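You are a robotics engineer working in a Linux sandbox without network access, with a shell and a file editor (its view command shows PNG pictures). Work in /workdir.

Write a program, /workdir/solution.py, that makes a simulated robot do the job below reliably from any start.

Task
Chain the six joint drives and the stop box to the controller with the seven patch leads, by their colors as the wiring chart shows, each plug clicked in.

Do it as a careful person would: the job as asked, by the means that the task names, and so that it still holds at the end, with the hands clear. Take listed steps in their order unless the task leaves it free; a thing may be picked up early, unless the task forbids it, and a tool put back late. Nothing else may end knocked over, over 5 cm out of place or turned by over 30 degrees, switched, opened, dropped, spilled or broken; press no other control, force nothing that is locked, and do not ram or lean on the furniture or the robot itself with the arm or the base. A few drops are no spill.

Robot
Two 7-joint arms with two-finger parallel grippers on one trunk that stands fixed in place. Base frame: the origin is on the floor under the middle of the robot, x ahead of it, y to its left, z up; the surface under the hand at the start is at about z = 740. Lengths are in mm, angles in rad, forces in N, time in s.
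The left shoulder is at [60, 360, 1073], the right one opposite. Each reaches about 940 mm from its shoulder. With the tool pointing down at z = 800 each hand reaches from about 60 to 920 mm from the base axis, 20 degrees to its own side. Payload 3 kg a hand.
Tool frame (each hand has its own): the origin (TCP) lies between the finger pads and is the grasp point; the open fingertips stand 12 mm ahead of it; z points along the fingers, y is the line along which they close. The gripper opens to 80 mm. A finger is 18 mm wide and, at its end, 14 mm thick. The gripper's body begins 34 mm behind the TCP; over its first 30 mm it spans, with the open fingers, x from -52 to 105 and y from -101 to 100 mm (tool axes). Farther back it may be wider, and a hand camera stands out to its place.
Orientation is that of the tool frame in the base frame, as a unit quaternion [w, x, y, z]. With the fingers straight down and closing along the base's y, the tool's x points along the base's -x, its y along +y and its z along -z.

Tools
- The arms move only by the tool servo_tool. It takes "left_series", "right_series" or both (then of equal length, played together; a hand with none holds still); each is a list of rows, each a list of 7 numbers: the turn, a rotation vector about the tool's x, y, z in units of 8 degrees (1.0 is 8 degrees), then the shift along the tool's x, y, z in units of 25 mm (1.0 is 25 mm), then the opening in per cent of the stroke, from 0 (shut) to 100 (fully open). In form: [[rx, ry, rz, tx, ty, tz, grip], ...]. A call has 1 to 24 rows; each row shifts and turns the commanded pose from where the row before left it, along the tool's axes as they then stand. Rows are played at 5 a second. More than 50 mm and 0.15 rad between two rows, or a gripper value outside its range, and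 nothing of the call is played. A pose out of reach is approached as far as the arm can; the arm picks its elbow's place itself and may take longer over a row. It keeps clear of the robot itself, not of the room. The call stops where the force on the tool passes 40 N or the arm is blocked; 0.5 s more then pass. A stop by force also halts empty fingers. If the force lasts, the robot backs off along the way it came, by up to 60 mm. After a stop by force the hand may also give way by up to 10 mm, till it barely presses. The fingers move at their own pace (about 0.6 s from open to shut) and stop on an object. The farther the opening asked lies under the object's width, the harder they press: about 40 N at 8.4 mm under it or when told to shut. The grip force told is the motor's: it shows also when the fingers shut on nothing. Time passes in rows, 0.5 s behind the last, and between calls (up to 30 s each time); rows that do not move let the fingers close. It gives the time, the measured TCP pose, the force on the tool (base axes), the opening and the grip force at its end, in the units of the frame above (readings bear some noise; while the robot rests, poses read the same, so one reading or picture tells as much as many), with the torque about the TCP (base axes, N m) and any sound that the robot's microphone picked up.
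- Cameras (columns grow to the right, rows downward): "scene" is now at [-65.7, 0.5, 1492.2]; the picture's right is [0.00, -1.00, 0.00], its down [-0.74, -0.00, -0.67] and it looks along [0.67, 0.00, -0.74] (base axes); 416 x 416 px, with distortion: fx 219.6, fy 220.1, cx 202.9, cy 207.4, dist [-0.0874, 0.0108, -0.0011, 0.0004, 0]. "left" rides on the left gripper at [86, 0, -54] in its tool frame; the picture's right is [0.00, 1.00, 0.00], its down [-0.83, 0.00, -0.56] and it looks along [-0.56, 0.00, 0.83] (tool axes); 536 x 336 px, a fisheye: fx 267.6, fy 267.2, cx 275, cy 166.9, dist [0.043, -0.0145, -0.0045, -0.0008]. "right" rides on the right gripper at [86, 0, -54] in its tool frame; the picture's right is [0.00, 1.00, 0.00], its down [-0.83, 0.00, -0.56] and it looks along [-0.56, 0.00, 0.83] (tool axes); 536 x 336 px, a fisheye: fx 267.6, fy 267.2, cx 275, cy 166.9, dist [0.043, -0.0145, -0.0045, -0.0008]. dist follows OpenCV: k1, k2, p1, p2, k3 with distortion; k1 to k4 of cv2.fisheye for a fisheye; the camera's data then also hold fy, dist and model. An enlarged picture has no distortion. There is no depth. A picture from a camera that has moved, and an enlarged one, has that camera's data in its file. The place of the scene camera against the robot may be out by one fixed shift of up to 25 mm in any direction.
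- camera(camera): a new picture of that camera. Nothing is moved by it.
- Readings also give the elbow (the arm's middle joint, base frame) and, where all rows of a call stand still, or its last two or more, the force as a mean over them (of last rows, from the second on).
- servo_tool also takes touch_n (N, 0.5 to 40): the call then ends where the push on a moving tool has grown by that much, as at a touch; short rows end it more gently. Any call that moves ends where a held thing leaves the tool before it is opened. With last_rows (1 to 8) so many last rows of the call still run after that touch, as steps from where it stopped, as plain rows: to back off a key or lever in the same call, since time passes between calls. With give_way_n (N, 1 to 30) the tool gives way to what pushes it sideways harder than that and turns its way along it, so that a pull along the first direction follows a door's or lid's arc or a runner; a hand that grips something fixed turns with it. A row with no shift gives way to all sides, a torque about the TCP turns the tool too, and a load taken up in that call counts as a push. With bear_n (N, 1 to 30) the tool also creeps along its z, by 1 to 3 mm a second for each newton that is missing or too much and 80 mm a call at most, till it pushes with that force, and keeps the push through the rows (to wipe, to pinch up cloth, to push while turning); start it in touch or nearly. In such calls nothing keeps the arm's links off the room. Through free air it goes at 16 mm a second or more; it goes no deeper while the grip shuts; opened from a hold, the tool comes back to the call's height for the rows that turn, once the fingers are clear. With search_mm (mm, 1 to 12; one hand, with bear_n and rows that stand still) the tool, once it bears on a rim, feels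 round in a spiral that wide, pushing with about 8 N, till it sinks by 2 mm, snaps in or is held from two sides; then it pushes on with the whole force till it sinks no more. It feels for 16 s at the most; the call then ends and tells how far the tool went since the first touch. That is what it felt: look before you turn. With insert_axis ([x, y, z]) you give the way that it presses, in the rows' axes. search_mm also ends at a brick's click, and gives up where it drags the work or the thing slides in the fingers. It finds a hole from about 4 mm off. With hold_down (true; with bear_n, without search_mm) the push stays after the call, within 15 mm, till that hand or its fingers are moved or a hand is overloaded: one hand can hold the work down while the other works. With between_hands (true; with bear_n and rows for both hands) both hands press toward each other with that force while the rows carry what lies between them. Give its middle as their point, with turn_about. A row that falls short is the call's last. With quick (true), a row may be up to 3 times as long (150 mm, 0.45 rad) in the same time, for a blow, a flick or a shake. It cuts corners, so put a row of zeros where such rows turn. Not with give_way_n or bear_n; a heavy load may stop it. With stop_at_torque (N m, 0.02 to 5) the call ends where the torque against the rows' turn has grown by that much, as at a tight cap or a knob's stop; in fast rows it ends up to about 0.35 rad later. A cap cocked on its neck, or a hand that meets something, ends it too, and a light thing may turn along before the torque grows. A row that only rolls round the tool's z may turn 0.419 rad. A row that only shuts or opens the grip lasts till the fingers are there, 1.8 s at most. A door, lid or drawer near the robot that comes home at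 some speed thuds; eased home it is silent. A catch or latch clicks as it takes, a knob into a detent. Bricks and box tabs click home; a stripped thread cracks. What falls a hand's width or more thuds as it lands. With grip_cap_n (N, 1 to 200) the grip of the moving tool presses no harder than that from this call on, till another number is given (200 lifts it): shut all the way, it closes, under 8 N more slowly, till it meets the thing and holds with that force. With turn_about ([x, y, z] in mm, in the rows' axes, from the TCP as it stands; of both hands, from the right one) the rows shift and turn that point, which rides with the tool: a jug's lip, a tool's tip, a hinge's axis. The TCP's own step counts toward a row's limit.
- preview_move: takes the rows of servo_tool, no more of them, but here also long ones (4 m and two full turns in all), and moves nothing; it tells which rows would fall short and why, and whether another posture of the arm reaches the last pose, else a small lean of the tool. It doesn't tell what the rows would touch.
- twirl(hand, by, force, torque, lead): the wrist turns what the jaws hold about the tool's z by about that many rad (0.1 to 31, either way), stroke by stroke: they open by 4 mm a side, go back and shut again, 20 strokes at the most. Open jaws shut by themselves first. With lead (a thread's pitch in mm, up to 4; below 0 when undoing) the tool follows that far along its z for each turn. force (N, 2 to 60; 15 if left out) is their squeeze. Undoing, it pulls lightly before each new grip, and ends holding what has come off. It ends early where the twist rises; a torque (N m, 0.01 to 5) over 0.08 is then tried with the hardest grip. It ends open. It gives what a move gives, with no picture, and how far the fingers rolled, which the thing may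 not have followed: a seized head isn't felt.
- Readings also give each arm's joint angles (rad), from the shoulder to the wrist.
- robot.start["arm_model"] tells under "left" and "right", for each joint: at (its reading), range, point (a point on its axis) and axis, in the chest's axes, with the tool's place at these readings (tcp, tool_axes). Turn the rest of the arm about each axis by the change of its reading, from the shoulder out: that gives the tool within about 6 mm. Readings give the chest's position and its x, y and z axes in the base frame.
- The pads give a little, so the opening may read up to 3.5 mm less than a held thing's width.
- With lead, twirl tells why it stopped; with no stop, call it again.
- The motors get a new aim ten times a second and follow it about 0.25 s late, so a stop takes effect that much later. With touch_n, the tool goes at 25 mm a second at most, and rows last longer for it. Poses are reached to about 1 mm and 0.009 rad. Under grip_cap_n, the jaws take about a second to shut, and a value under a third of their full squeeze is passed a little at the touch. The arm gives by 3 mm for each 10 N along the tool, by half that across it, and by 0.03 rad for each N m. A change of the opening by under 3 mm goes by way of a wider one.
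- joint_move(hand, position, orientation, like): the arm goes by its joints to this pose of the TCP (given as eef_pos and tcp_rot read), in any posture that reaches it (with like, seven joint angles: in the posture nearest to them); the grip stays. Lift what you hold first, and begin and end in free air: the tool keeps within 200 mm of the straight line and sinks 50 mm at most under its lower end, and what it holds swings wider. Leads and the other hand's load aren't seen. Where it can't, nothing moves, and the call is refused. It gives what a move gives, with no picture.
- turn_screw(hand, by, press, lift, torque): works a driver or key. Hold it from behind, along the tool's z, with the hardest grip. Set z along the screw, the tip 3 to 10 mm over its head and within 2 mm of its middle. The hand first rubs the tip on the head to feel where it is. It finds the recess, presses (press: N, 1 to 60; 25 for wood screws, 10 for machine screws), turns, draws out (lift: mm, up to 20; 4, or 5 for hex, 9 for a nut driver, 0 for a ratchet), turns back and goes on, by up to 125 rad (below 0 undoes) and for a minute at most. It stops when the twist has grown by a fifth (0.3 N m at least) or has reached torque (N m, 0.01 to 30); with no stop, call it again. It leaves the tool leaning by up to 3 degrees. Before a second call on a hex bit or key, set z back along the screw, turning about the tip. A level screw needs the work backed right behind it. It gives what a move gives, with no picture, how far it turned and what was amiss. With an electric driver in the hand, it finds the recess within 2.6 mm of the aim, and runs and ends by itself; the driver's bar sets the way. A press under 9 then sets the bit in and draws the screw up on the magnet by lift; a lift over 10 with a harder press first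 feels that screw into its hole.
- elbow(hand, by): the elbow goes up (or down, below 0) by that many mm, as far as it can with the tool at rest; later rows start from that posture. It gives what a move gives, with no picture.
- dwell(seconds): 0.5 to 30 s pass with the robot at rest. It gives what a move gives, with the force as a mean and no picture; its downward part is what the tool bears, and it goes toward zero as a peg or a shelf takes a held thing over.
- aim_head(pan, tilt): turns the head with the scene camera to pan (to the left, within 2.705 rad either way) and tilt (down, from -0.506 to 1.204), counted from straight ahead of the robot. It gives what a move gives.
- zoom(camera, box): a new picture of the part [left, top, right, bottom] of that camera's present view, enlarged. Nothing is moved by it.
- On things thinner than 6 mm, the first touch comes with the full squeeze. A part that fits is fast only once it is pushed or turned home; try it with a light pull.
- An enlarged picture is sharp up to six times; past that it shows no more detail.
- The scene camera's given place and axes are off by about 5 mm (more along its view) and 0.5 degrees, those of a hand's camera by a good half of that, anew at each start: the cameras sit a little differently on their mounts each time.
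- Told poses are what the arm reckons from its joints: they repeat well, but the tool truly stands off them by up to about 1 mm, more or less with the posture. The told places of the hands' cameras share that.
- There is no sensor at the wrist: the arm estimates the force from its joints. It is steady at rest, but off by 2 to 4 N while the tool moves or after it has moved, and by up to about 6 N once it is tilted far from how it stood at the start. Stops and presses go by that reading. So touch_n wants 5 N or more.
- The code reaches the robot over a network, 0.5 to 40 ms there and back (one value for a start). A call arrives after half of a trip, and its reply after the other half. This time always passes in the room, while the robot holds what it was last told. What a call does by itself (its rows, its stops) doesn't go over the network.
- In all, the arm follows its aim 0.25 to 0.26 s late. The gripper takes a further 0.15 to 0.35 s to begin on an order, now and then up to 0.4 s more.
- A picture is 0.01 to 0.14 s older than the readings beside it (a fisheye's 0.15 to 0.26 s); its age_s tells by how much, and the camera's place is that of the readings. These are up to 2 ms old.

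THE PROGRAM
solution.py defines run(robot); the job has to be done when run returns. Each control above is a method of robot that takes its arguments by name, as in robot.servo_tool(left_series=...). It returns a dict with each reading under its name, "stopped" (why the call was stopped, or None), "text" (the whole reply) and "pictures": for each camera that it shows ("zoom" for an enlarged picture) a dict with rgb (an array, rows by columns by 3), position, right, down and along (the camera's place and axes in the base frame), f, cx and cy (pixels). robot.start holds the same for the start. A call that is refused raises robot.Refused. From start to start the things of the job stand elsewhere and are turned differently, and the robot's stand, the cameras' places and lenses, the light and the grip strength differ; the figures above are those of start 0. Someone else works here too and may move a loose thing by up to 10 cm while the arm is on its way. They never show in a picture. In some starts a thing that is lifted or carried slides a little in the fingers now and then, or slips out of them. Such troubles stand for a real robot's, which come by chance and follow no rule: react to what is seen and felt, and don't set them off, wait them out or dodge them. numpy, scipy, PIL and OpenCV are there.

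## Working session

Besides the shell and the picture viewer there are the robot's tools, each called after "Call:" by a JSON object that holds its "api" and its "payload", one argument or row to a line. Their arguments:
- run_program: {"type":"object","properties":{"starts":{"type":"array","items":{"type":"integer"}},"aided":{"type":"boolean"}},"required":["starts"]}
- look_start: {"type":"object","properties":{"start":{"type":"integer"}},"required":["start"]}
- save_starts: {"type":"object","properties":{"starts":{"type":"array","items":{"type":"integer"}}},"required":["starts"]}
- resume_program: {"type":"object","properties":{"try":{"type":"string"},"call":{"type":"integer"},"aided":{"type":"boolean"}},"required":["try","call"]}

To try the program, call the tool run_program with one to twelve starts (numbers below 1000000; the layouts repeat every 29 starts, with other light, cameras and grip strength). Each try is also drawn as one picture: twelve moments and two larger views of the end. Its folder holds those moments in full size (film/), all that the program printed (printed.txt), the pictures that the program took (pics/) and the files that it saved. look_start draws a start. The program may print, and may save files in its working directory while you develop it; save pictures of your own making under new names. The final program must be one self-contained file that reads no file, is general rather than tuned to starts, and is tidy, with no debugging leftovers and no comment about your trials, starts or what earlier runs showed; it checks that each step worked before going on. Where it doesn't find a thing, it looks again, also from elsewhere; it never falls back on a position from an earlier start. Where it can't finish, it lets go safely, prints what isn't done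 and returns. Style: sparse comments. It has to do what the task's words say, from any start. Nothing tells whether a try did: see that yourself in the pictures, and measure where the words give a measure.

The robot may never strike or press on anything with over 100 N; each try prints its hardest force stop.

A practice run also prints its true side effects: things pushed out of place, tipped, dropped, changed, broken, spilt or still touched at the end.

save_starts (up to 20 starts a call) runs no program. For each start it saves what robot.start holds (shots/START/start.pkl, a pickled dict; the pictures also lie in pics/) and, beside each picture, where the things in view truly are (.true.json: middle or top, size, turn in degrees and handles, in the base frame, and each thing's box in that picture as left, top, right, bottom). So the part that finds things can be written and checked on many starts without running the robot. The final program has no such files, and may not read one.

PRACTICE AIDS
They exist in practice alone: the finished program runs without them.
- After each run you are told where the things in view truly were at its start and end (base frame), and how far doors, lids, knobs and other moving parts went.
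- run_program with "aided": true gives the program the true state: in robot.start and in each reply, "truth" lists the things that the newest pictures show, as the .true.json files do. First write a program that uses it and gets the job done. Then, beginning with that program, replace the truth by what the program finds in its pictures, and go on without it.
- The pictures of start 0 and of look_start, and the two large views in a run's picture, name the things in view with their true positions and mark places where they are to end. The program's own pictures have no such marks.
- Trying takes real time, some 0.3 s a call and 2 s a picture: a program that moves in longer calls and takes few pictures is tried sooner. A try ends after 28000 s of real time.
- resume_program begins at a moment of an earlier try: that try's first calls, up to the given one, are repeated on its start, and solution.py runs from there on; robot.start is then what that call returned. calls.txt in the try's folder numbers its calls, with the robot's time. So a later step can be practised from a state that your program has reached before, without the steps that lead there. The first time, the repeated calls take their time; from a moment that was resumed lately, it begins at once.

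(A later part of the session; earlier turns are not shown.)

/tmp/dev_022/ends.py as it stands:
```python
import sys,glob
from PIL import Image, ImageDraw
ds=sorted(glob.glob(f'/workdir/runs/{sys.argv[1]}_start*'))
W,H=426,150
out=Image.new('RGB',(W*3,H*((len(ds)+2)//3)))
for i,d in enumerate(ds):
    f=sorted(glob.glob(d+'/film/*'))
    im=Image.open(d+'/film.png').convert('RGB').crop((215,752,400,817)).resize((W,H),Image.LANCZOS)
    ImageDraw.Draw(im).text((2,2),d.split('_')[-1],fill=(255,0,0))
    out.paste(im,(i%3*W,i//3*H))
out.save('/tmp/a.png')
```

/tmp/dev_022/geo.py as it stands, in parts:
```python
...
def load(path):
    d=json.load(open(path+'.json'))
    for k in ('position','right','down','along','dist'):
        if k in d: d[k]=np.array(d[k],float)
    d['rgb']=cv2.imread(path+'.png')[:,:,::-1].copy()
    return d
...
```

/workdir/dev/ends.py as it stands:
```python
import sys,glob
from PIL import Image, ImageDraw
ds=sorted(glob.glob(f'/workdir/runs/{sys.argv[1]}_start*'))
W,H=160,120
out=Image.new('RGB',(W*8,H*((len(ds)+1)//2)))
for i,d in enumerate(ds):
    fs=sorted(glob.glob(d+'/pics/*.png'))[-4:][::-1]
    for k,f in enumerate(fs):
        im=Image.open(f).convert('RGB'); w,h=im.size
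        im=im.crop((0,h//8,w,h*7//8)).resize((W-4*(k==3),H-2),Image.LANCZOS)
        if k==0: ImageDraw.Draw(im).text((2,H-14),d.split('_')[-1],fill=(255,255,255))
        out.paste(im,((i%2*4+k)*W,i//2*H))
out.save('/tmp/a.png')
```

View /tmp/a.png

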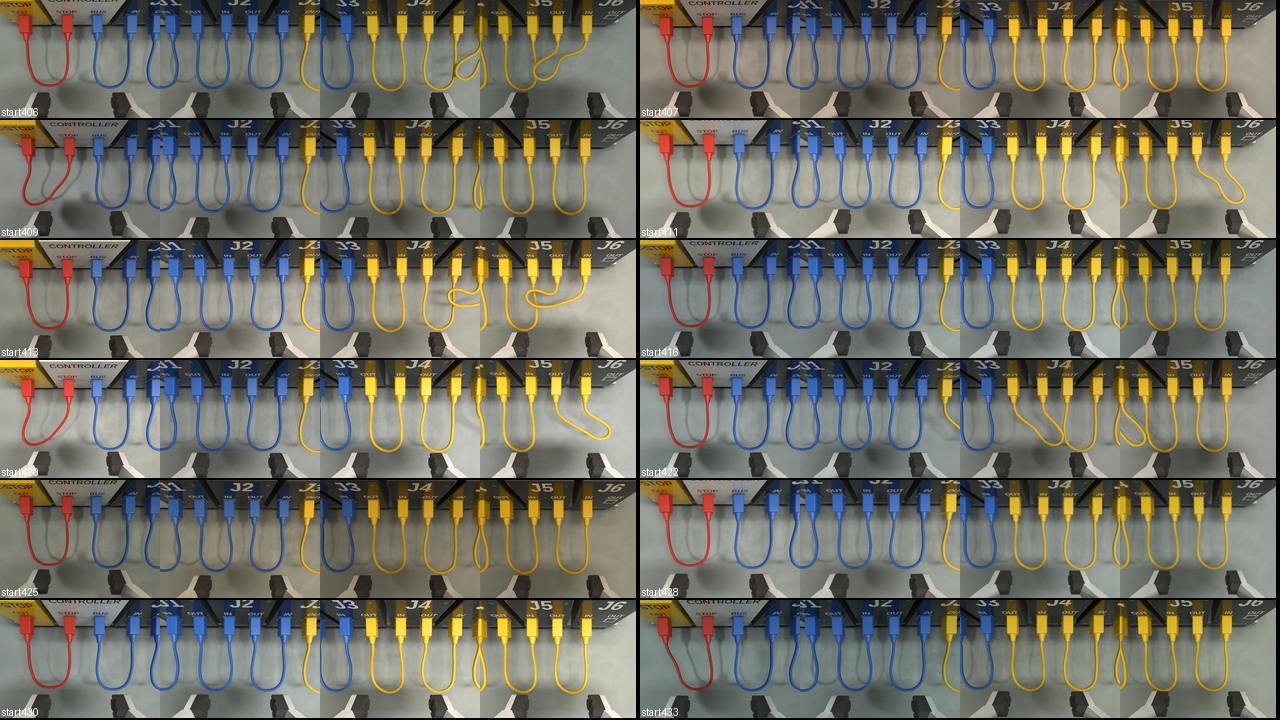

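```bash
cd /workdir; cat runs/023_*/calls.txt | cut -d' ' -f4- | sort | uniq -c | sort -rn | head -20
```

```text
   3288 servo_tool
    753 zoom
    567 joint_move
    129 preview_move
     24 camera
```

Call:
{"api": "run_program", "payload": {
  "starts": [582,584,586,588,589,591,592,593,595,597,598,600]
}}

```text
start 582: the program ran to its end; ended at 648 s after 437 calls; force stops 0; side effects: none; picture: runs/024_start582/film.png
truly, at the start (base frame, mm): red patch lead middle [600.0, -41.0, 743.0]; red plug middle [668.0, -14.0, 747.0], turned -89.0 degrees; red plug middle [670.0, -64.0, 747.0], turned -88.0 degrees; blue patch lead middle [603.0, 174.0, 743.0]; blue plug middle [676.0, 165.0, 747.0], turned -117.0 degrees; blue plug middle [654.0, 120.0, 747.0], turned -116.0 degrees; blue patch lead middle [572.0, -133.0, 744.0]; blue plug middle [645.0, -122.0, 747.0], turned -101.0 degrees; blue plug middle [635.0, -171.0, 747.0], turned -101.0 degrees; blue patch lead middle [624.0, -306.0, 743.0]; blue plug middle [697.0, -318.0, 747.0], turned -119.0 degrees; blue plug middle [672.0, -362.0, 747.0], turned -119.0 degrees; yellow patch lead middle [658.0, 258.0, 743.0]; yellow plug middle [731.0, 276.0, 747.0], turned -96.0 degrees; yellow plug middle [725.0, 226.0, 747.0], turned -96.0 degrees; yellow patch lead middle [677.0, 21.0, 743.0]
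truly, at the end (base frame, mm): red patch lead middle [711.0, 229.0, 787.0]; red plug middle [780.0, 262.0, 792.0], turned -90.0 degrees; red plug middle [780.0, 195.0, 793.0], turned -90.0 degrees; blue patch lead middle [711.0, 123.0, 788.0]; blue plug middle [780.0, 149.0, 792.0], turned -90.0 degrees; blue plug middle [780.0, 96.0, 792.0], turned -90.0 degrees; blue patch lead middle [710.0, -52.0, 788.0]; blue plug middle [780.0, -30.0, 792.0], turned -90.0 degrees; blue plug middle [780.0, -76.0, 793.0], turned -90.0 degrees; blue patch lead middle [710.0, 34.0, 788.0]; blue plug middle [780.0, 56.0, 792.0], turned -90.0 degrees; blue plug middle [780.0, 10.0, 793.0], turned -90.0 degrees; yellow patch lead middle [710.0, -139.0, 788.0]; yellow plug middle [780.0, -116.0, 792.0], turned -90.0 degrees; yellow plug middle [780.0, -162.0, 793.0], turned -90.0 degrees; yellow patch lead middle [712.0, -300.0, 788.0]
All seven leads are clicked in.

start 584: the program ran to its end; ended at 519 s after 350 calls; force stops 0; side effects: none; picture: runs/024_start584/film.png
truly, at the start (base frame, mm): red patch lead middle [616.0, -93.0, 743.0]; red plug middle [687.0, -74.0, 747.0], turned -95.0 degrees; red plug middle [682.0, -124.0, 747.0], turned -95.0 degrees; blue patch lead middle [545.0, 118.0, 743.0]; blue plug middle [618.0, 110.0, 747.0], turned -116.0 degrees; blue plug middle [596.0, 65.0, 747.0], turned -116.0 degrees; blue patch lead middle [563.0, -195.0, 743.0]; blue plug middle [632.0, -168.0, 747.0], turned -88.0 degrees; blue plug middle [633.0, -218.0, 747.0], turned -88.0 degrees; blue patch lead middle [621.0, -365.0, 743.0]; blue plug middle [694.0, -371.0, 747.0], turned -114.0 degrees; blue plug middle [674.0, -416.0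, 747.0], turned -114.0 degrees; yellow patch lead middle [641.0, 226.0, 743.0]; yellow plug middle [715.0, 225.0, 747.0], turned -111.0 degrees; yellow plug middle [697.0, 179.0, 747.0], turned -111.0 degrees; yellow patch lead middle [659.0, 89.0, 743.0]
truly, at the end (base frame, mm): red patch lead middle [711.0, 179.0, 788.0]; red plug middle [780.0, 212.0, 792.0], turned -90.0 degrees; red plug middle [780.0, 145.0, 793.0], turned -90.0 degrees; blue patch lead middle [711.0, -103.0, 787.0]; blue plug middle [780.0, -80.0, 792.0], turned -90.0 degrees; blue plug middle [780.0, -126.0, 793.0], turned -90.0 degrees; blue patch lead middle [711.0, 73.0, 787.0]; blue plug middle [780.0, 99.0, 792.0], turned -90.0 degrees; blue plug middle [780.0, 46.0, 793.0], turned -90.0 degrees; blue patch lead middle [711.0, -16.0, 788.0]; blue plug middle [780.0, 6.0, 792.0], turned -90.0 degrees; blue plug middle [780.0, -40.0, 793.0], turned -90.0 degrees; yellow patch lead middle [710.0, -275.0, 787.0]; yellow plug middle [780.0, -252.0, 792.0], turned -90.0 degrees; yellow plug middle [780.0, -298.0, 793.0], turned -90.0 degrees; yellow patch lead middle [721.0, -385.0, 788.0]
All seven leads are clicked in.

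start 586: the program ran to its end; ended at 590 s after 394 calls; force stops 0; side effects: none; picture: runs/024_start586/film.png
truly, at the start (base frame, mm): red patch lead middle [647.0, -122.0, 752.0]; red plug middle [707.0, -81.0, 747.0], turned -75.0 degrees; red plug middle [719.0, -130.0, 747.0], turned -75.0 degrees; blue patch lead middle [676.0, 63.0, 743.0]; blue plug middle [743.0, 93.0, 747.0], turned -85.0 degrees; blue plug middle [747.0, 43.0, 747.0], turned -85.0 degrees; blue patch lead middle [678.0, -259.0, 743.0]; blue plug middle [747.0, -232.0, 747.0], turned -89.0 degrees; blue plug middle [748.0, -282.0, 747.0], turned -89.0 degrees; blue patch lead middle [647.0, -390.0, 743.0]; blue plug middle [721.0, -391.0, 747.0], turned -110.0 degrees; blue plug middle [704.0, -438.0, 747.0], turned -110.0 degrees; yellow patch lead middle [666.0, 165.0, 743.0]; yellow plug middle [731.0, 201.0, 747.0], turned -81.0 degrees; yellow plug middle [739.0, 152.0, 747.0], turned -81.0 degrees; yellow patch lead middle [547.0, -85.0, 743.0]
truly, at the end (base frame, mm): red patch lead middle [712.0, 180.0, 795.0]; red plug middle [780.0, 212.0, 791.0], turned -90.0 degrees; red plug middle [780.0, 145.0, 793.0], turned -90.0 degrees; blue patch lead middle [711.0, 72.0, 787.0]; blue plug middle [780.0, 99.0, 792.0], turned -89.0 degrees; blue plug middle [780.0, 46.0, 792.0], turned -90.0 degrees; blue patch lead middle [710.0, -102.0, 788.0]; blue plug middle [780.0, -80.0, 792.0], turned -90.0 degrees; blue plug middle [780.0, -125.0, 793.0], turned -90.0 degrees; blue patch lead middle [711.0, -16.0, 788.0]; blue plug middle [780.0, 6.0, 792.0], turned -90.0 degrees; blue plug middle [780.0, -39.0, 793.0], turned -90.0 degrees; yellow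 patch lead middle [710.0, -189.0, 788.0]; yellow plug middle [780.0, -165.0, 792.0], turned -90.0 degrees; yellow plug middle [780.0, -212.0, 793.0], turned -90.0 degrees; yellow patch lead middle [710.0, -275.0, 787.0]
All seven leads are clicked in.

start 588: the program ran to its end; ended at 534 s after 372 calls; force stops 0; side effects: none; picture: runs/024_start588/film.png
truly, at the start (base frame, mm): red patch lead middle [607.0, -53.0, 743.0]; red plug middle [673.0, -20.0, 747.0], turned -83.0 degrees; red plug middle [679.0, -69.0, 747.0], turned -83.0 degrees; blue patch lead middle [619.0, 148.0, 743.0]; blue plug middle [685.0, 182.0, 747.0], turned -82.0 degrees; blue plug middle [691.0, 132.0, 747.0], turned -82.0 degrees; blue patch lead middle [578.0, -127.0, 743.0]; blue plug middle [651.0, -118.0, 747.0], turned -103.0 degrees; blue plug middle [640.0, -167.0, 747.0], turned -103.0 degrees; blue patch lead middle [538.0, -374.0, 743.0]; blue plug middle [590.0, -321.0, 747.0], turned -64.0 degrees; blue plug middle [611.0, -367.0, 747.0], turned -64.0 degrees; yellow patch lead middle [609.0, 285.0, 743.0]; yellow plug middle [682.0, 295.0, 747.0], turned -102.0 degrees; yellow plug middle [672.0, 247.0, 747.0], turned -102.0 degrees; yellow patch lead middle [525.0, 62.0, 743.0]
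truly, at the end (base frame, mm): red patch lead middle [661.0, 229.0, 788.0]; red plug middle [730.0, 262.0, 792.0], turned -89.0 degrees; red plug middle [730.0, 195.0, 793.0], turned -90.0 degrees; blue patch lead middle [660.0, 33.0, 788.0]; blue plug middle [730.0, 56.0, 792.0], turned -90.0 degrees; blue plug middle [730.0, 10.0, 793.0], turned -90.0 degrees; blue patch lead middle [660.0, 123.0, 788.0]; blue plug middle [730.0, 149.0, 792.0], turned -90.0 degrees; blue plug middle [730.0, 96.0, 793.0], turned -90.0 degrees; blue patch lead middle [661.0, -53.0, 787.0]; blue plug middle [730.0, -30.0, 792.0], turned -89.0 degrees; blue plug middle [730.0, -76.0, 792.0], turned -90.0 degrees; yellow patch lead middle [660.0, -311.0, 788.0]; yellow plug middle [730.0, -288.0, 792.0], turned -89.0 degrees; yellow plug middle [730.0, -334.0, 793.0], turned -90.0 degrees; yellow patch lead middle [660.0, -225.0, 788.0]
All seven leads are clicked in.

start 589: the program ran to its end; ended at 552 s after 372 calls; force stops 0; side effects: none; picture: runs/024_start589/film.png
truly, at the start (base frame, mm): red patch lead middle [634.0, -75.0, 743.0]; red plug middle [704.0, -44.0, 747.0], turned -96.0 degrees; red plug middle [699.0, -94.0, 747.0], turned -96.0 degrees; blue patch lead middle [623.0, 84.0, 743.0]; blue plug middle [695.0, 67.0, 747.0], turned -123.0 degrees; blue plug middle [668.0, 25.0, 747.0], turned -123.0 degrees; blue patch lead middle [628.0, -266.0, 743.0]; blue plug middle [692.0, -230.0, 747.0], turned -80.0 degrees; blue plug middle [700.0, -279.0, 747.0], turned -80.0 degrees; blue patch lead middle [623.0, -430.0, 743.0]; blue plug middle [693.0, -454.0, 747.0], turned -129.0 degrees; blue plug middle [662.0, -493.0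, 747.0], turned -129.0 degrees; yellow patch lead middle [544.0, 187.0, 743.0]; yellow plug middle [616.0, 205.0, 747.0], turned -96.0 degrees; yellow plug middle [610.0, 155.0, 747.0], turned -96.0 degrees; yellow patch lead middle [525.0, -49.0, 743.0]
truly, at the end (base frame, mm): red patch lead middle [663.0, 118.0, 787.0]; red plug middle [730.0, 162.0, 792.0], turned -89.0 degrees; red plug middle [730.0, 95.0, 792.0], turned -90.0 degrees; blue patch lead middle [661.0, -153.0, 788.0]; blue plug middle [730.0, -130.0, 792.0], turned -89.0 degrees; blue plug middle [730.0, -176.0, 793.0], turned -90.0 degrees; blue patch lead middle [661.0, 23.0, 787.0]; blue plug middle [730.0, 49.0, 792.0], turned -89.0 degrees; blue plug middle [730.0, -4.0, 792.0], turned -90.0 degrees; blue patch lead middle [661.0, -66.0, 788.0]; blue plug middle [730.0, -44.0, 792.0], turned -90.0 degrees; blue plug middle [730.0, -89.0, 793.0], turned -90.0 degrees; yellow patch lead middle [660.0, -325.0, 787.0]; yellow plug middle [730.0, -302.0, 792.0], turned -90.0 degrees; yellow plug middle [730.0, -347.0, 792.0], turned -90.0 degrees; yellow patch lead middle [660.0, -411.0, 788.0]
All seven leads are clicked in.

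start 591: the program ran to its end; ended at 541 s after 372 calls; force stops 0; side effects: none; picture: runs/024_start591/film.png
truly, at the start (base frame, mm): red patch lead middle [615.0, -116.0, 743.0]; red plug middle [675.0, -72.0, 747.0], turned -74.0 degrees; red plug middle [689.0, -120.0, 747.0], turned -74.0 degrees; blue patch lead middle [685.0, 117.0, 743.0]; blue plug middle [756.0, 137.0, 747.0], turned -94.0 degrees; blue plug middle [753.0, 87.0, 747.0], turned -94.0 degrees; blue patch lead middle [680.0, -207.0, 743.0]; blue plug middle [751.0, -188.0, 747.0], turned -95.0 degrees; blue plug middle [746.0, -238.0, 747.0], turned -95.0 degrees; blue patch lead middle [685.0, -477.0, 743.0]; blue plug middle [734.0, -423.0, 747.0], turned -62.0 degrees; blue plug middle [758.0, -467.0, 747.0], turned -62.0 degrees; yellow patch lead middle [645.0, 236.0, 743.0]; yellow plug middle [719.0, 242.0, 747.0], turned -106.0 degrees; yellow plug middle [705.0, 194.0, 747.0], turned -106.0 degrees; yellow patch lead middle [589.0, 42.0, 743.0]
truly, at the end (base frame, mm): red patch lead middle [711.0, 179.0, 787.0]; red plug middle [780.0, 212.0, 792.0], turned -90.0 degrees; red plug middle [780.0, 146.0, 793.0], turned -90.0 degrees; blue patch lead middle [711.0, 73.0, 788.0]; blue plug middle [780.0, 99.0, 792.0], turned -90.0 degrees; blue plug middle [780.0, 46.0, 793.0], turned -90.0 degrees; blue patch lead middle [710.0, -16.0, 788.0]; blue plug middle [780.0, 6.0, 792.0], turned -90.0 degrees; blue plug middle [780.0, -39.0, 793.0], turned -90.0 degrees; blue patch lead middle [710.0, -103.0, 787.0]; blue plug middle [780.0, -80.0, 792.0], turned -89.0 degrees; blue plug middle [780.0, -125.0, 793.0], turned -91.0 degrees; yellow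 patch lead middle [710.0, -275.0, 787.0]; yellow plug middle [780.0, -251.0, 792.0], turned -90.0 degrees; yellow plug middle [780.0, -298.0, 793.0], turned -90.0 degrees; yellow patch lead middle [710.0, -361.0, 788.0]
All seven leads are clicked in.

start 592: the program ran to its end; ended at 573 s after 400 calls; force stops 0; side effects: none; picture: runs/024_start592/film.png
truly, at the start (base frame, mm): red patch lead middle [631.0, -120.0, 743.0]; red plug middle [689.0, -91.0, 747.0], turned -87.0 degrees; red plug middle [692.0, -141.0, 747.0], turned -87.0 degrees; blue patch lead middle [503.0, 86.0, 743.0]; blue plug middle [572.0, 111.0, 747.0], turned -90.0 degrees; blue plug middle [572.0, 61.0, 747.0], turned -89.0 degrees; blue patch lead middle [520.0, -144.0, 743.0]; blue plug middle [585.0, -110.0, 747.0], turned -82.0 degrees; blue plug middle [592.0, -159.0, 747.0], turned -82.0 degrees; blue patch lead middle [627.0, -450.0, 743.0]; blue plug middle [700.0, -448.0, 747.0], turned -107.0 degrees; blue plug middle [685.0, -495.0, 747.0], turned -107.0 degrees; yellow patch lead middle [541.0, 252.0, 743.0]; yellow plug middle [615.0, 251.0, 747.0], turned -111.0 degrees; yellow plug middle [597.0, 204.0, 747.0], turned -111.0 degrees; yellow patch lead middle [615.0, 21.0, 743.0]
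truly, at the end (base frame, mm): red patch lead middle [670.0, 178.0, 788.0]; red plug middle [730.0, 212.0, 792.0], turned -89.0 degrees; red plug middle [730.0, 145.0, 792.0], turned -90.0 degrees; blue patch lead middle [661.0, -17.0, 787.0]; blue plug middle [730.0, 6.0, 792.0], turned -90.0 degrees; blue plug middle [730.0, -40.0, 793.0], turned -90.0 degrees; blue patch lead middle [661.0, -102.0, 788.0]; blue plug middle [730.0, -80.0, 792.0], turned -90.0 degrees; blue plug middle [730.0, -126.0, 793.0], turned -90.0 degrees; blue patch lead middle [661.0, 73.0, 788.0]; blue plug middle [730.0, 99.0, 792.0], turned -89.0 degrees; blue plug middle [730.0, 47.0, 793.0], turned -90.0 degrees; yellow patch lead middle [660.0, -189.0, 787.0]; yellow plug middle [730.0, -166.0, 792.0], turned -90.0 degrees; yellow plug middle [730.0, -212.0, 793.0], turned -90.0 degrees; yellow patch lead middle [660.0, -276.0, 788.0]
All seven leads are clicked in.

start 593: the program ran to its end; ended at 536 s after 372 calls; force stops 0; side effects: none; picture: runs/024_start593/film.png
truly, at the start (base frame, mm): red patch lead middle [680.0, -53.0, 743.0]; red plug middle [751.0, -39.0, 747.0], turned -97.0 degrees; red plug middle [746.0, -88.0, 747.0], turned -97.0 degrees; blue patch lead middle [552.0, 235.0, 743.0]; blue plug middle [624.0, 221.0, 747.0], turned -121.0 degrees; blue plug middle [599.0, 178.0, 747.0], turned -121.0 degrees; blue patch lead middle [576.0, -113.0, 743.0]; blue plug middle [645.0, -86.0, 747.0], turned -88.0 degrees; blue plug middle [646.0, -136.0, 747.0], turned -88.0 degrees; blue patch lead middle [662.0, -362.0, 743.0]; blue plug middle [732.0, -339.0, 747.0], turned -92.0 degrees; blue plug middle [730.0, -389.0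, 747.0], turned -92.0 degrees; yellow patch lead middle [647.0, 292.0, 743.0]; yellow plug middle [703.0, 341.0, 747.0], turned -69.0 degrees; yellow plug middle [721.0, 294.0, 747.0], turned -69.0 degrees; yellow patch lead middle [675.0, 139.0, 743.0]
truly, at the end (base frame, mm): red patch lead middle [711.0, 281.0, 787.0]; red plug middle [780.0, 312.0, 792.0], turned -90.0 degrees; red plug middle [780.0, 245.0, 792.0], turned -90.0 degrees; blue patch lead middle [710.0, 83.0, 787.0]; blue plug middle [780.0, 106.0, 792.0], turned -90.0 degrees; blue plug middle [780.0, 60.0, 793.0], turned -89.0 degrees; blue patch lead middle [711.0, 173.0, 788.0]; blue plug middle [780.0, 199.0, 792.0], turned -90.0 degrees; blue plug middle [780.0, 146.0, 793.0], turned -90.0 degrees; blue patch lead middle [710.0, -2.0, 788.0]; blue plug middle [780.0, 20.0, 792.0], turned -90.0 degrees; blue plug middle [780.0, -25.0, 793.0], turned -90.0 degrees; yellow patch lead middle [710.0, -175.0, 788.0]; yellow plug middle [780.0, -152.0, 792.0], turned -90.0 degrees; yellow plug middle [780.0, -197.0, 793.0], turned -90.0 degrees; yellow patch lead middle [710.0, -89.0, 788.0]
All seven leads are clicked in.

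start 595: the program ran to its end; ended at 541 s after 372 calls; force stops 0; side effects: none; picture: runs/024_start595/film.png
truly, at the start (base frame, mm): red patch lead middle [656.0, -74.0, 743.0]; red plug middle [730.0, -72.0, 747.0], turned -108.0 degrees; red plug middle [714.0, -120.0, 747.0], turned -108.0 degrees; blue patch lead middle [608.0, 94.0, 743.0]; blue plug middle [671.0, 132.0, 747.0], turned -79.0 degrees; blue plug middle [681.0, 83.0, 747.0], turned -79.0 degrees; blue patch lead middle [607.0, -203.0, 743.0]; blue plug middle [671.0, -168.0, 747.0], turned -81.0 degrees; blue plug middle [679.0, -217.0, 747.0], turned -81.0 degrees; blue patch lead middle [637.0, -406.0, 743.0]; blue plug middle [709.0, -423.0, 747.0], turned -123.0 degrees; blue plug middle [681.0, -465.0, 747.0], turned -123.0 degrees; yellow patch lead middle [608.0, 226.0, 743.0]; yellow plug middle [671.0, 266.0, 747.0], turned -78.0 degrees; yellow plug middle [682.0, 217.0, 747.0], turned -78.0 degrees; yellow patch lead middle [558.0, 22.0, 743.0]
truly, at the end (base frame, mm): red patch lead middle [711.0, 178.0, 788.0]; red plug middle [780.0, 212.0, 792.0], turned -89.0 degrees; red plug middle [780.0, 145.0, 792.0], turned -90.0 degrees; blue patch lead middle [711.0, -103.0, 788.0]; blue plug middle [780.0, -80.0, 792.0], turned -89.0 degrees; blue plug middle [780.0, -126.0, 793.0], turned -90.0 degrees; blue patch lead middle [711.0, 72.0, 787.0]; blue plug middle [780.0, 99.0, 792.0], turned -89.0 degrees; blue plug middle [780.0, 46.0, 792.0], turned -90.0 degrees; blue patch lead middle [711.0, -16.0, 788.0]; blue plug middle [780.0, 6.0, 792.0], turned -90.0 degrees; blue plug middle [780.0, -40.0, 793.0], turned -90.0 degrees; yellow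 patch lead middle [710.0, -361.0, 787.0]; yellow plug middle [780.0, -338.0, 792.0], turned -90.0 degrees; yellow plug middle [780.0, -384.0, 793.0], turned -90.0 degrees; yellow patch lead middle [710.0, -275.0, 788.0]
All seven leads are clicked in.

start 597: the program ran to its end; ended at 576 s after 392 calls; force stops 0; side effects: none; picture: runs/024_start597/film.png
truly, at the start (base frame, mm): red patch lead middle [543.0, -84.0, 743.0]; red plug middle [615.0, -66.0, 747.0], turned -96.0 degrees; red plug middle [609.0, -116.0, 747.0], turned -96.0 degrees; blue patch lead middle [494.0, 88.0, 743.0]; blue plug middle [554.0, 131.0, 747.0], turned -74.0 degrees; blue plug middle [568.0, 83.0, 747.0], turned -74.0 degrees; blue patch lead middle [638.0, -134.0, 745.0]; blue plug middle [690.0, -78.0, 747.0], turned -83.0 degrees; blue plug middle [696.0, -128.0, 747.0], turned -83.0 degrees; blue patch lead middle [597.0, -389.0, 743.0]; blue plug middle [665.0, -360.0, 747.0], turned -87.0 degrees; blue plug middle [668.0, -410.0, 747.0], turned -87.0 degrees; yellow patch lead middle [604.0, 129.0, 743.0]; yellow plug middle [657.0, 143.0, 747.0], turned -75.0 degrees; yellow plug middle [670.0, 94.0, 747.0], turned -75.0 degrees; yellow patch lead middle [587.0, -7.0, 743.0]
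truly, at the end (base frame, mm): red patch lead middle [661.0, 179.0, 788.0]; red plug middle [730.0, 212.0, 792.0], turned -90.0 degrees; red plug middle [730.0, 145.0, 793.0], turned -90.0 degrees; blue patch lead middle [660.0, -102.0, 788.0]; blue plug middle [730.0, -80.0, 792.0], turned -90.0 degrees; blue plug middle [730.0, -126.0, 793.0], turned -90.0 degrees; blue patch lead middle [669.0, 49.0, 788.0]; blue plug middle [730.0, 99.0, 792.0], turned -89.0 degrees; blue plug middle [730.0, 46.0, 792.0], turned -88.0 degrees; blue patch lead middle [660.0, -16.0, 788.0]; blue plug middle [730.0, 6.0, 792.0], turned -90.0 degrees; blue plug middle [730.0, -40.0, 793.0], turned -90.0 degrees; yellow patch lead middle [675.0, -249.0, 790.0]; yellow plug middle [730.0, -252.0, 792.0], turned -91.0 degrees; yellow plug middle [730.0, -298.0, 793.0], turned -90.0 degrees; yellow patch lead middle [661.0, -188.0, 784.0]
All seven leads are clicked in.

start 598: the program ran to its end; ended at 584 s after 406 calls; force stops 0; side effects: none; picture: runs/024_start598/film.png
truly, at the start (base frame, mm): red patch lead middle [601.0, -79.0, 743.0]; red plug middle [659.0, -34.0, 747.0], turned -72.0 degrees; red plug middle [675.0, -81.0, 747.0], turned -72.0 degrees; blue patch lead middle [637.0, 106.0, 743.0]; blue plug middle [704.0, 115.0, 747.0], turned -91.0 degrees; blue plug middle [703.0, 65.0, 747.0], turned -91.0 degrees; blue patch lead middle [634.0, -186.0, 743.0]; blue plug middle [702.0, -156.0, 747.0], turned -85.0 degrees; blue plug middle [706.0, -206.0, 747.0], turned -85.0 degrees; blue patch lead middle [628.0, -421.0, 743.0]; blue plug middle [690.0, -381.0, 747.0], turned -77.0 degrees; blue plug middle [702.0, -429.0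, 747.0], turned -77.0 degrees; yellow patch lead middle [527.0, 287.0, 743.0]; yellow plug middle [598.0, 311.0, 747.0], turned -91.0 degrees; yellow plug middle [597.0, 261.0, 747.0], turned -91.0 degrees; yellow patch lead middle [518.0, 92.0, 743.0]
truly, at the end (base frame, mm): red patch lead middle [661.0, 228.0, 788.0]; red plug middle [730.0, 262.0, 792.0], turned -89.0 degrees; red plug middle [730.0, 195.0, 793.0], turned -90.0 degrees; blue patch lead middle [663.0, -39.0, 788.0]; blue plug middle [730.0, -30.0, 792.0], turned -90.0 degrees; blue plug middle [730.0, -76.0, 793.0], turned -90.0 degrees; blue patch lead middle [661.0, 123.0, 787.0]; blue plug middle [730.0, 150.0, 792.0], turned -90.0 degrees; blue plug middle [730.0, 96.0, 793.0], turned -90.0 degrees; blue patch lead middle [661.0, 34.0, 787.0]; blue plug middle [730.0, 56.0, 792.0], turned -90.0 degrees; blue plug middle [730.0, 10.0, 793.0], turned -90.0 degrees; yellow patch lead middle [660.0, -140.0, 788.0]; yellow plug middle [730.0, -116.0, 792.0], turned -89.0 degrees; yellow plug middle [730.0, -162.0, 793.0], turned -90.0 degrees; yellow patch lead middle [660.0, -225.0, 788.0]
All seven leads are clicked in.

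start 600: the program ran to its end; ended at 586 s after 394 calls; force stops 0; side effects: none; picture: runs/024_start600/film.png
truly, at the start (base frame, mm): red patch lead middle [629.0, 50.0, 743.0]; red plug middle [702.0, 63.0, 747.0], turned -100.0 degrees; red plug middle [692.0, 14.0, 747.0], turned -100.0 degrees; blue patch lead middle [548.0, 186.0, 743.0]; blue plug middle [609.0, 227.0, 747.0], turned -76.0 degrees; blue plug middle [621.0, 179.0, 747.0], turned -76.0 degrees; blue patch lead middle [635.0, -204.0, 743.0]; blue plug middle [704.0, -177.0, 747.0], turned -88.0 degrees; blue plug middle [705.0, -227.0, 747.0], turned -88.0 degrees; blue patch lead middle [614.0, -354.0, 743.0]; blue plug middle [688.0, -345.0, 747.0], turned -103.0 degrees; blue plug middle [677.0, -394.0, 747.0], turned -103.0 degrees; yellow patch lead middle [564.0, 317.0, 743.0]; yellow plug middle [634.0, 341.0, 747.0], turned -91.0 degrees; yellow plug middle [634.0, 291.0, 747.0], turned -91.0 degrees; yellow patch lead middle [543.0, 111.0, 743.0]
truly, at the end (base frame, mm): red patch lead middle [661.0, 278.0, 788.0]; red plug middle [730.0, 312.0, 792.0], turned -89.0 degrees; red plug middle [730.0, 245.0, 793.0], turned -90.0 degrees; blue patch lead middle [661.0, -3.0, 787.0]; blue plug middle [730.0, 20.0, 792.0], turned -90.0 degrees; blue plug middle [730.0, -26.0, 793.0], turned -90.0 degrees; blue patch lead middle [661.0, 173.0, 787.0]; blue plug middle [730.0, 199.0, 792.0], turned -89.0 degrees; blue plug middle [730.0, 146.0, 792.0], turned -90.0 degrees; blue patch lead middle [660.0, 84.0, 788.0]; blue plug middle [730.0, 106.0, 792.0], turned -90.0 degrees; blue plug middle [730.0, 61.0, 793.0], turned -90.0 degrees; yellow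 patch lead middle [660.0, -89.0, 787.0]; yellow plug middle [730.0, -66.0, 792.0], turned -89.0 degrees; yellow plug middle [730.0, -112.0, 793.0], turned -90.0 degrees; yellow patch lead middle [660.0, -176.0, 787.0]
All seven leads are clicked in.
```

```bash
cd /workdir; sha1sum solution.py runs/024_start582/solution.py runs/023_start406/solution.py; python3 dev/ends.py 024; cat runs/024_*/printed.txt | sort | uniq -c; ls runs/024_start582/pics | tail -3
```

```text
607f3a47aa78af6b498c81214b4efbb39d37e9f9  solution.py
607f3a47aa78af6b498c81214b4efbb39d37e9f9  runs/024_start582/solution.py
607f3a47aa78af6b498c81214b4efbb39d37e9f9  runs/023_start406/solution.py
     12 All seven leads are clicked in.
476_zoom.png
483_zoom.json
483_zoom.png
```

View /tmp/a.png

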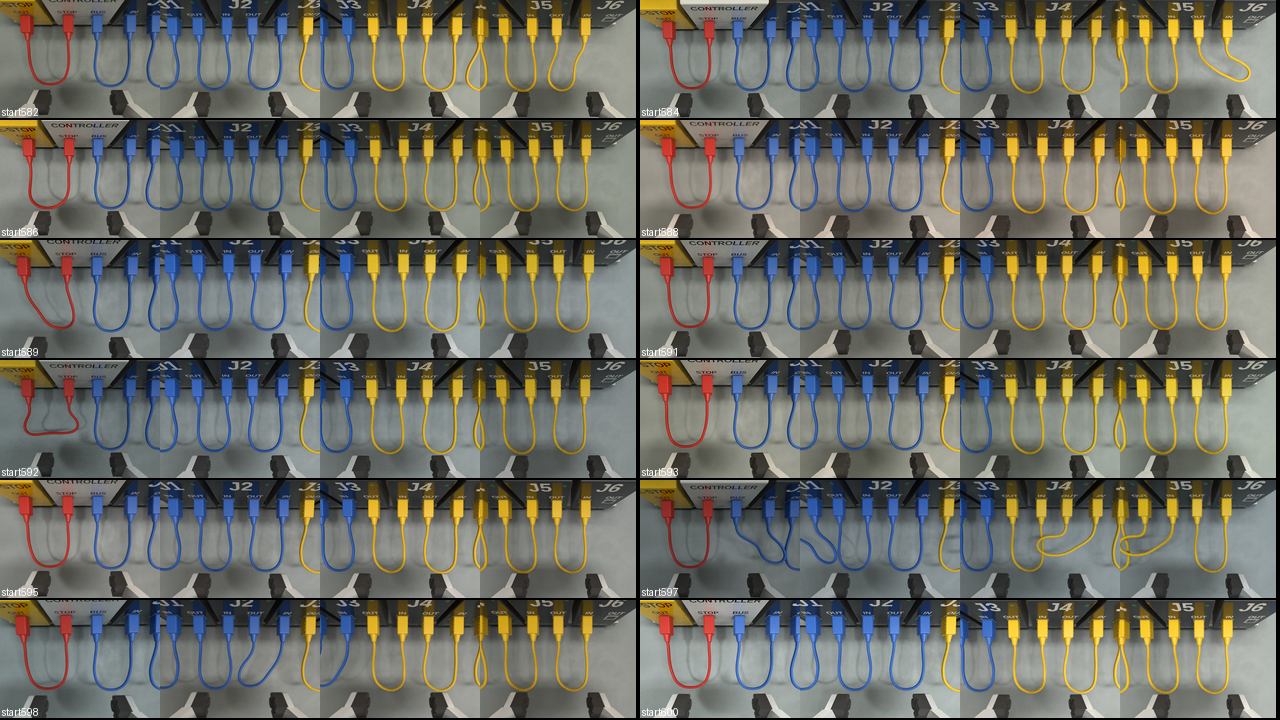

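Call:
{"api": "run_program", "payload": {
  "starts": [601,603,605,606,608]
}}

```text
start 601: the program ran to its end; ended at 553 s after 376 calls; force stops 0; side effects: none; picture: runs/025_start601/film.png
truly, at the start (base frame, mm): red patch lead middle [562.0, 44.0, 743.0]; red plug middle [624.0, 84.0, 747.0], turned -77.0 degrees; red plug middle [635.0, 36.0, 747.0], turned -77.0 degrees; blue patch lead middle [579.0, 282.0, 743.0]; blue plug middle [652.0, 272.0, 747.0], turned -117.0 degrees; blue plug middle [629.0, 227.0, 747.0], turned -117.0 degrees; blue patch lead middle [628.0, -30.0, 743.0]; blue plug middle [701.0, -36.0, 747.0], turned -114.0 degrees; blue plug middle [681.0, -81.0, 747.0], turned -114.0 degrees; blue patch lead middle [671.0, -205.0, 743.0]; blue plug middle [746.0, -188.0, 747.0], turned -108.0 degrees; blue plug middle [731.0, -235.0, 747.0], turned -108.0 degrees; yellow patch lead middle [592.0, 417.0, 743.0]; yellow plug middle [666.0, 417.0, 747.0], turned -110.0 degrees; yellow plug middle [649.0, 370.0, 747.0], turned -110.0 degrees; yellow patch lead middle [666.0, 142.0, 743.0]
truly, at the end (base frame, mm): red patch lead middle [711.0, 329.0, 787.0]; red plug middle [780.0, 362.0, 792.0], turned -90.0 degrees; red plug middle [780.0, 296.0, 792.0], turned -90.0 degrees; blue patch lead middle [710.0, 133.0, 788.0]; blue plug middle [780.0, 156.0, 792.0], turned -90.0 degrees; blue plug middle [780.0, 110.0, 793.0], turned -90.0 degrees; blue patch lead middle [711.0, 223.0, 788.0]; blue plug middle [780.0, 249.0, 792.0], turned -89.0 degrees; blue plug middle [780.0, 197.0, 793.0], turned -90.0 degrees; blue patch lead middle [713.0, 33.0, 788.0]; blue plug middle [780.0, 70.0, 792.0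], turned -90.0 degrees; blue plug middle [780.0, 24.0, 792.0], turned -89.0 degrees; yellow patch lead middle [710.0, -125.0, 787.0]; yellow plug middle [780.0, -102.0, 792.0], turned -90.0 degrees; yellow plug middle [780.0, -148.0, 793.0], turned -90.0 degrees; yellow patch lead middle [710.0, -211.0, 788.0]
All seven leads are clicked in.

start 603: the program ran to its end; ended at 574 s after 394 calls; force stops 0; side effects: none; picture: runs/025_start603/film.png
truly, at the start (base frame, mm): red patch lead middle [625.0, -6.0, 743.0]; red plug middle [697.0, 12.0, 747.0], turned -96.0 degrees; red plug middle [691.0, -38.0, 747.0], turned -96.0 degrees; blue patch lead middle [524.0, 192.0, 743.0]; blue plug middle [594.0, 216.0, 747.0], turned -91.0 degrees; blue plug middle [593.0, 166.0, 747.0], turned -91.0 degrees; blue patch lead middle [608.0, -111.0, 743.0]; blue plug middle [676.0, -83.0, 747.0], turned -87.0 degrees; blue plug middle [678.0, -133.0, 747.0], turned -87.0 degrees; blue patch lead middle [495.0, -308.0, 743.0]; blue plug middle [565.0, -283.0, 747.0], turned -90.0 degrees; blue plug middle [565.0, -333.0, 747.0], turned -90.0 degrees; yellow patch lead middle [623.0, 275.0, 743.0]; yellow plug middle [697.0, 282.0, 747.0], turned -105.0 degrees; yellow plug middle [684.0, 234.0, 747.0], turned -105.0 degrees; yellow patch lead middle [613.0, 148.0, 745.0]
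truly, at the end (base frame, mm): red patch lead middle [661.0, 278.0, 788.0]; red plug middle [730.0, 312.0, 792.0], turned -89.0 degrees; red plug middle [730.0, 245.0, 793.0], turned -90.0 degrees; blue patch lead middle [660.0, 83.0, 788.0]; blue plug middle [730.0, 106.0, 792.0], turned -90.0 degrees; blue plug middle [730.0, 60.0, 793.0], turned -90.0 degrees; blue patch lead middle [661.0, 172.0, 788.0]; blue plug middle [730.0, 199.0, 792.0], turned -90.0 degrees; blue plug middle [730.0, 146.0, 793.0], turned -90.0 degrees; blue patch lead middle [660.0, -3.0, 787.0]; blue plug middle [730.0, 20.0, 792.0], turned -90.0 degrees; blue plug middle [730.0, -26.0, 792.0], turned -90.0 degrees; yellow patch lead middle [660.0, -175.0, 788.0]; yellow plug middle [730.0, -152.0, 792.0], turned -90.0 degrees; yellow plug middle [730.0, -198.0, 793.0], turned -90.0 degrees; yellow patch lead middle [669.0, -284.0, 789.0]
All seven leads are clicked in.

start 605: the program ran to its end; ended at 572 s after 377 calls; force stops 0; side effects: none; picture: runs/025_start605/film.png
truly, at the start (base frame, mm): red patch lead middle [563.0, -160.0, 743.0]; red plug middle [634.0, -139.0, 747.0], turned -93.0 degrees; red plug middle [631.0, -189.0, 747.0], turned -93.0 degrees; blue patch lead middle [503.0, 48.0, 743.0]; blue plug middle [568.0, 82.0, 747.0], turned -81.0 degrees; blue plug middle [575.0, 34.0, 747.0], turned -81.0 degrees; blue patch lead middle [510.0, -254.0, 743.0]; blue plug middle [582.0, -239.0, 747.0], turned -98.0 degrees; blue plug middle [575.0, -289.0, 747.0], turned -98.0 degrees; blue patch lead middle [563.0, -506.0, 743.0]; blue plug middle [623.0, -464.0, 747.0], turned -75.0 degrees; blue plug middle [636.0, -512.0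, 747.0], turned -75.0 degrees; yellow patch lead middle [582.0, 109.0, 743.0]; yellow plug middle [631.0, 149.0, 747.0], turned -54.0 degrees; yellow plug middle [660.0, 108.0, 747.0], turned -54.0 degrees; yellow patch lead middle [536.0, -14.0, 743.0]
truly, at the end (base frame, mm): red patch lead middle [661.0, 128.0, 788.0]; red plug middle [730.0, 162.0, 792.0], turned -90.0 degrees; red plug middle [730.0, 95.0, 793.0], turned -90.0 degrees; blue patch lead middle [660.0, -153.0, 788.0]; blue plug middle [730.0, -130.0, 792.0], turned -89.0 degrees; blue plug middle [730.0, -176.0, 793.0], turned -90.0 degrees; blue patch lead middle [661.0, 23.0, 787.0]; blue plug middle [730.0, 49.0, 792.0], turned -90.0 degrees; blue plug middle [730.0, -4.0, 793.0], turned -90.0 degrees; blue patch lead middle [661.0, -66.0, 788.0]; blue plug middle [730.0, -44.0, 792.0], turned -90.0 degrees; blue plug middle [730.0, -90.0, 793.0], turned -90.0 degrees; yellow patch lead middle [667.0, -304.0, 788.0]; yellow plug middle [730.0, -302.0, 792.0], turned -90.0 degrees; yellow plug middle [729.0, -348.0, 793.0], turned -90.0 degrees; yellow patch lead middle [661.0, -412.0, 786.0]
All seven leads are clicked in.

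start 606: the program ran to its end; ended at 548 s after 372 calls; force stops 0; side effects: none; picture: runs/025_start606/film.png
truly, at the start (base frame, mm): red patch lead middle [581.0, -54.0, 743.0]; red plug middle [648.0, -24.0, 747.0], turned -85.0 degrees; red plug middle [652.0, -73.0, 747.0], turned -85.0 degrees; blue patch lead middle [563.0, 171.0, 743.0]; blue plug middle [636.0, 167.0, 747.0], turned -113.0 degrees; blue plug middle [617.0, 121.0, 747.0], turned -113.0 degrees; blue patch lead middle [592.0, -137.0, 743.0]; blue plug middle [663.0, -118.0, 747.0], turned -95.0 degrees; blue plug middle [659.0, -168.0, 747.0], turned -95.0 degrees; blue patch lead middle [628.0, -343.0, 743.0]; blue plug middle [701.0, -335.0, 747.0], turned -104.0 degrees; blue plug middle [689.0, -383.0, 747.0], turned -104.0 degrees; yellow patch lead middle [578.0, 287.0, 743.0]; yellow plug middle [652.0, 291.0, 747.0], turned -107.0 degrees; yellow plug middle [637.0, 243.0, 747.0], turned -107.0 degrees; yellow patch lead middle [685.0, 7.0, 743.0]
truly, at the end (base frame, mm): red patch lead middle [711.0, 228.0, 787.0]; red plug middle [780.0, 262.0, 792.0], turned -90.0 degrees; red plug middle [780.0, 195.0, 792.0], turned -90.0 degrees; blue patch lead middle [711.0, -52.0, 788.0]; blue plug middle [780.0, -30.0, 792.0], turned -90.0 degrees; blue plug middle [780.0, -76.0, 793.0], turned -90.0 degrees; blue patch lead middle [711.0, 123.0, 788.0]; blue plug middle [780.0, 149.0, 792.0], turned -90.0 degrees; blue plug middle [780.0, 96.0, 793.0], turned -90.0 degrees; blue patch lead middle [711.0, 34.0, 787.0]; blue plug middle [780.0, 56.0, 792.0], turned -90.0 degrees; blue plug middle [780.0, 11.0, 793.0], turned -90.0 degrees; yellow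 patch lead middle [710.0, -225.0, 788.0]; yellow plug middle [780.0, -202.0, 792.0], turned -90.0 degrees; yellow plug middle [780.0, -248.0, 793.0], turned -90.0 degrees; yellow patch lead middle [711.0, -302.0, 787.0]
All seven leads are clicked in.

start 608: the program ran to its end; ended at 556 s after 372 calls; force stops 0; side effects: none; picture: runs/025_start608/film.png
truly, at the start (base frame, mm): red patch lead middle [579.0, -122.0, 743.0]; red plug middle [653.0, -114.0, 747.0], turned -104.0 degrees; red plug middle [641.0, -163.0, 747.0], turned -104.0 degrees; blue patch lead middle [547.0, 19.0, 743.0]; blue plug middle [596.0, 74.0, 747.0], turned -62.0 degrees; blue plug middle [620.0, 30.0, 747.0], turned -62.0 degrees; blue patch lead middle [604.0, -216.0, 743.0]; blue plug middle [675.0, -235.0, 747.0], turned -125.0 degrees; blue plug middle [647.0, -277.0, 747.0], turned -125.0 degrees; blue patch lead middle [565.0, -424.0, 743.0]; blue plug middle [638.0, -411.0, 747.0], turned -100.0 degrees; blue plug middle [629.0, -460.0, 747.0], turned -100.0 degrees; yellow patch lead middle [676.0, 191.0, 743.0]; yellow plug middle [745.0, 218.0, 747.0], turned -89.0 degrees; yellow plug middle [746.0, 168.0, 747.0], turned -89.0 degrees; yellow patch lead middle [664.0, 80.0, 743.0]
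truly, at the end (base frame, mm): red patch lead middle [711.0, 129.0, 788.0]; red plug middle [780.0, 162.0, 792.0], turned -90.0 degrees; red plug middle [780.0, 95.0, 793.0], turned -90.0 degrees; blue patch lead middle [710.0, -67.0, 788.0]; blue plug middle [780.0, -44.0, 792.0], turned -89.0 degrees; blue plug middle [780.0, -90.0, 793.0], turned -90.0 degrees; blue patch lead middle [711.0, 24.0, 788.0]; blue plug middle [780.0, 49.0, 792.0], turned -90.0 degrees; blue plug middle [780.0, -4.0, 793.0], turned -91.0 degrees; blue patch lead middle [710.0, -153.0, 787.0]; blue plug middle [780.0, -130.0, 792.0], turned -90.0 degrees; blue plug middle [780.0, -176.0, 793.0], turned -90.0 degrees; yellow patch lead middle [710.0, -412.0, 787.0]; yellow plug middle [780.0, -388.0, 792.0], turned -90.0 degrees; yellow plug middle [780.0, -434.0, 793.0], turned -90.0 degrees; yellow patch lead middle [710.0, -325.0, 788.0]
All seven leads are clicked in.
```

```bash
cd /workdir; cat runs/024_start582/pics/483_zoom.json; echo; cat > dev/seq.py <<'EOF'
import sys,glob,json,collections
import numpy as np
from PIL import Image
for b in sys.argv[1:]:
    for d in sorted(glob.glob(f'/workdir/runs/{b}_start*')):
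        fs=sorted(glob.glob(d+'/pics/*_zoom.json'))
        print(d.split('/')[-1],' '.join(str(int(round(json.load(open(f))['f']/10))) for f in fs[4:]))
EOF
python3 dev/seq.py 024 | head -3
```

```text
{"position": [723.3, 175.0, 958.9], "right": [-0.0036, -1.0, 0.0023], "down": [-0.9994, 0.0037, 0.0348], "along": [-0.0348, -0.0022, -0.9994], "f": 342.9, "cx": 272.2, "cy": 282.9, "age_s": 0.178}
024_start582 32 32 51 32 32 51 32 32 51 32 32 51 63 50 63 32 32 51 32 32 51 63 50 63 32 32 51 63 50 63 32 32 32 32 51 32 32 51 63 50 63 32 32 51 63 50 63 32 32 51 63 50 63 32 32 51 63 50 63 34 34 34 34
024_start584 32 32 51 32 32 51 32 32 51 63 50 63 32 32 51 63 50 63 32 32 51 63 50 63 32 32 51 63 50 63 32 32 51 63 50 63 32 32 51 63 50 63 32 32 51 63 50 63 34 34 34 34
024_start586 32 32 51 32 32 51 32 32 51 32 32 51 63 50 63 32 32 51 63 50 63 32 32 51 63 50 63 32 32 51 32 32 51 63 50 63 32 32 51 63 50 63 32 32 51 63 50 63 32 32 51 63 50 63 34 34 34 34
```

```bash
cd /workdir; python3 dev/ends.py 025
python3 dev/seq.py 023 024 025 | sed -e 's/32 32 51 63 50 63/L/g' -e 's/32 32 51/p/g' -e 's/34 34 34 34$/END/'
```

```text
023_start406 p p p L L p p 63 50 34 32 32 50 64 p L L p L L END
023_start407 32 32 p p L L L L L L L END
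023_start409 p p p L L L L p L L L END
023_start411 p p L p L L p L L L p 63 50 64 END
023_start413 p 32 32 p L p L L L L L p L END
023_start416 p p p L L L p L L L L END
023_start420 p p L p L L L L L L END
023_start422 p L p L p L p p p L L L L END
023_start425 p p L p L L L L p L L END
023_start428 p L p L p L 32 32 L L L L END
023_start430 p p p L p L L 32 32 L L L L END
023_start433 p p L p L L L p 64 50 63 L L END
024_start582 p p p L p L L 32 32 p L L L L END
024_start584 p p L L L L L L L END
024_start586 p p p L L L p L L L L END
024_start588 p p L p L L L L L L END
024_start589 p p p L p 64 50 63 L L L L L END
024_start591 p p L p L L L L L L END
024_start592 p p L p L L L p 63 L L L END
024_start593 p L p L L L p L L L END
024_start595 p p L p L L L L L L END
024_start597 p p L p L L p L L L L END
024_start598 p p L p L L L p p L L L END
024_start600 p p L p L L p L L L L END
025_start601 p p L p L L L L L L END
025_start603 p p p L L L p L L L L END
025_start605 p p L p L L L L L L END
025_start606 p p L p L L L L L L END
025_start608 p p L L L p L L L L END
```

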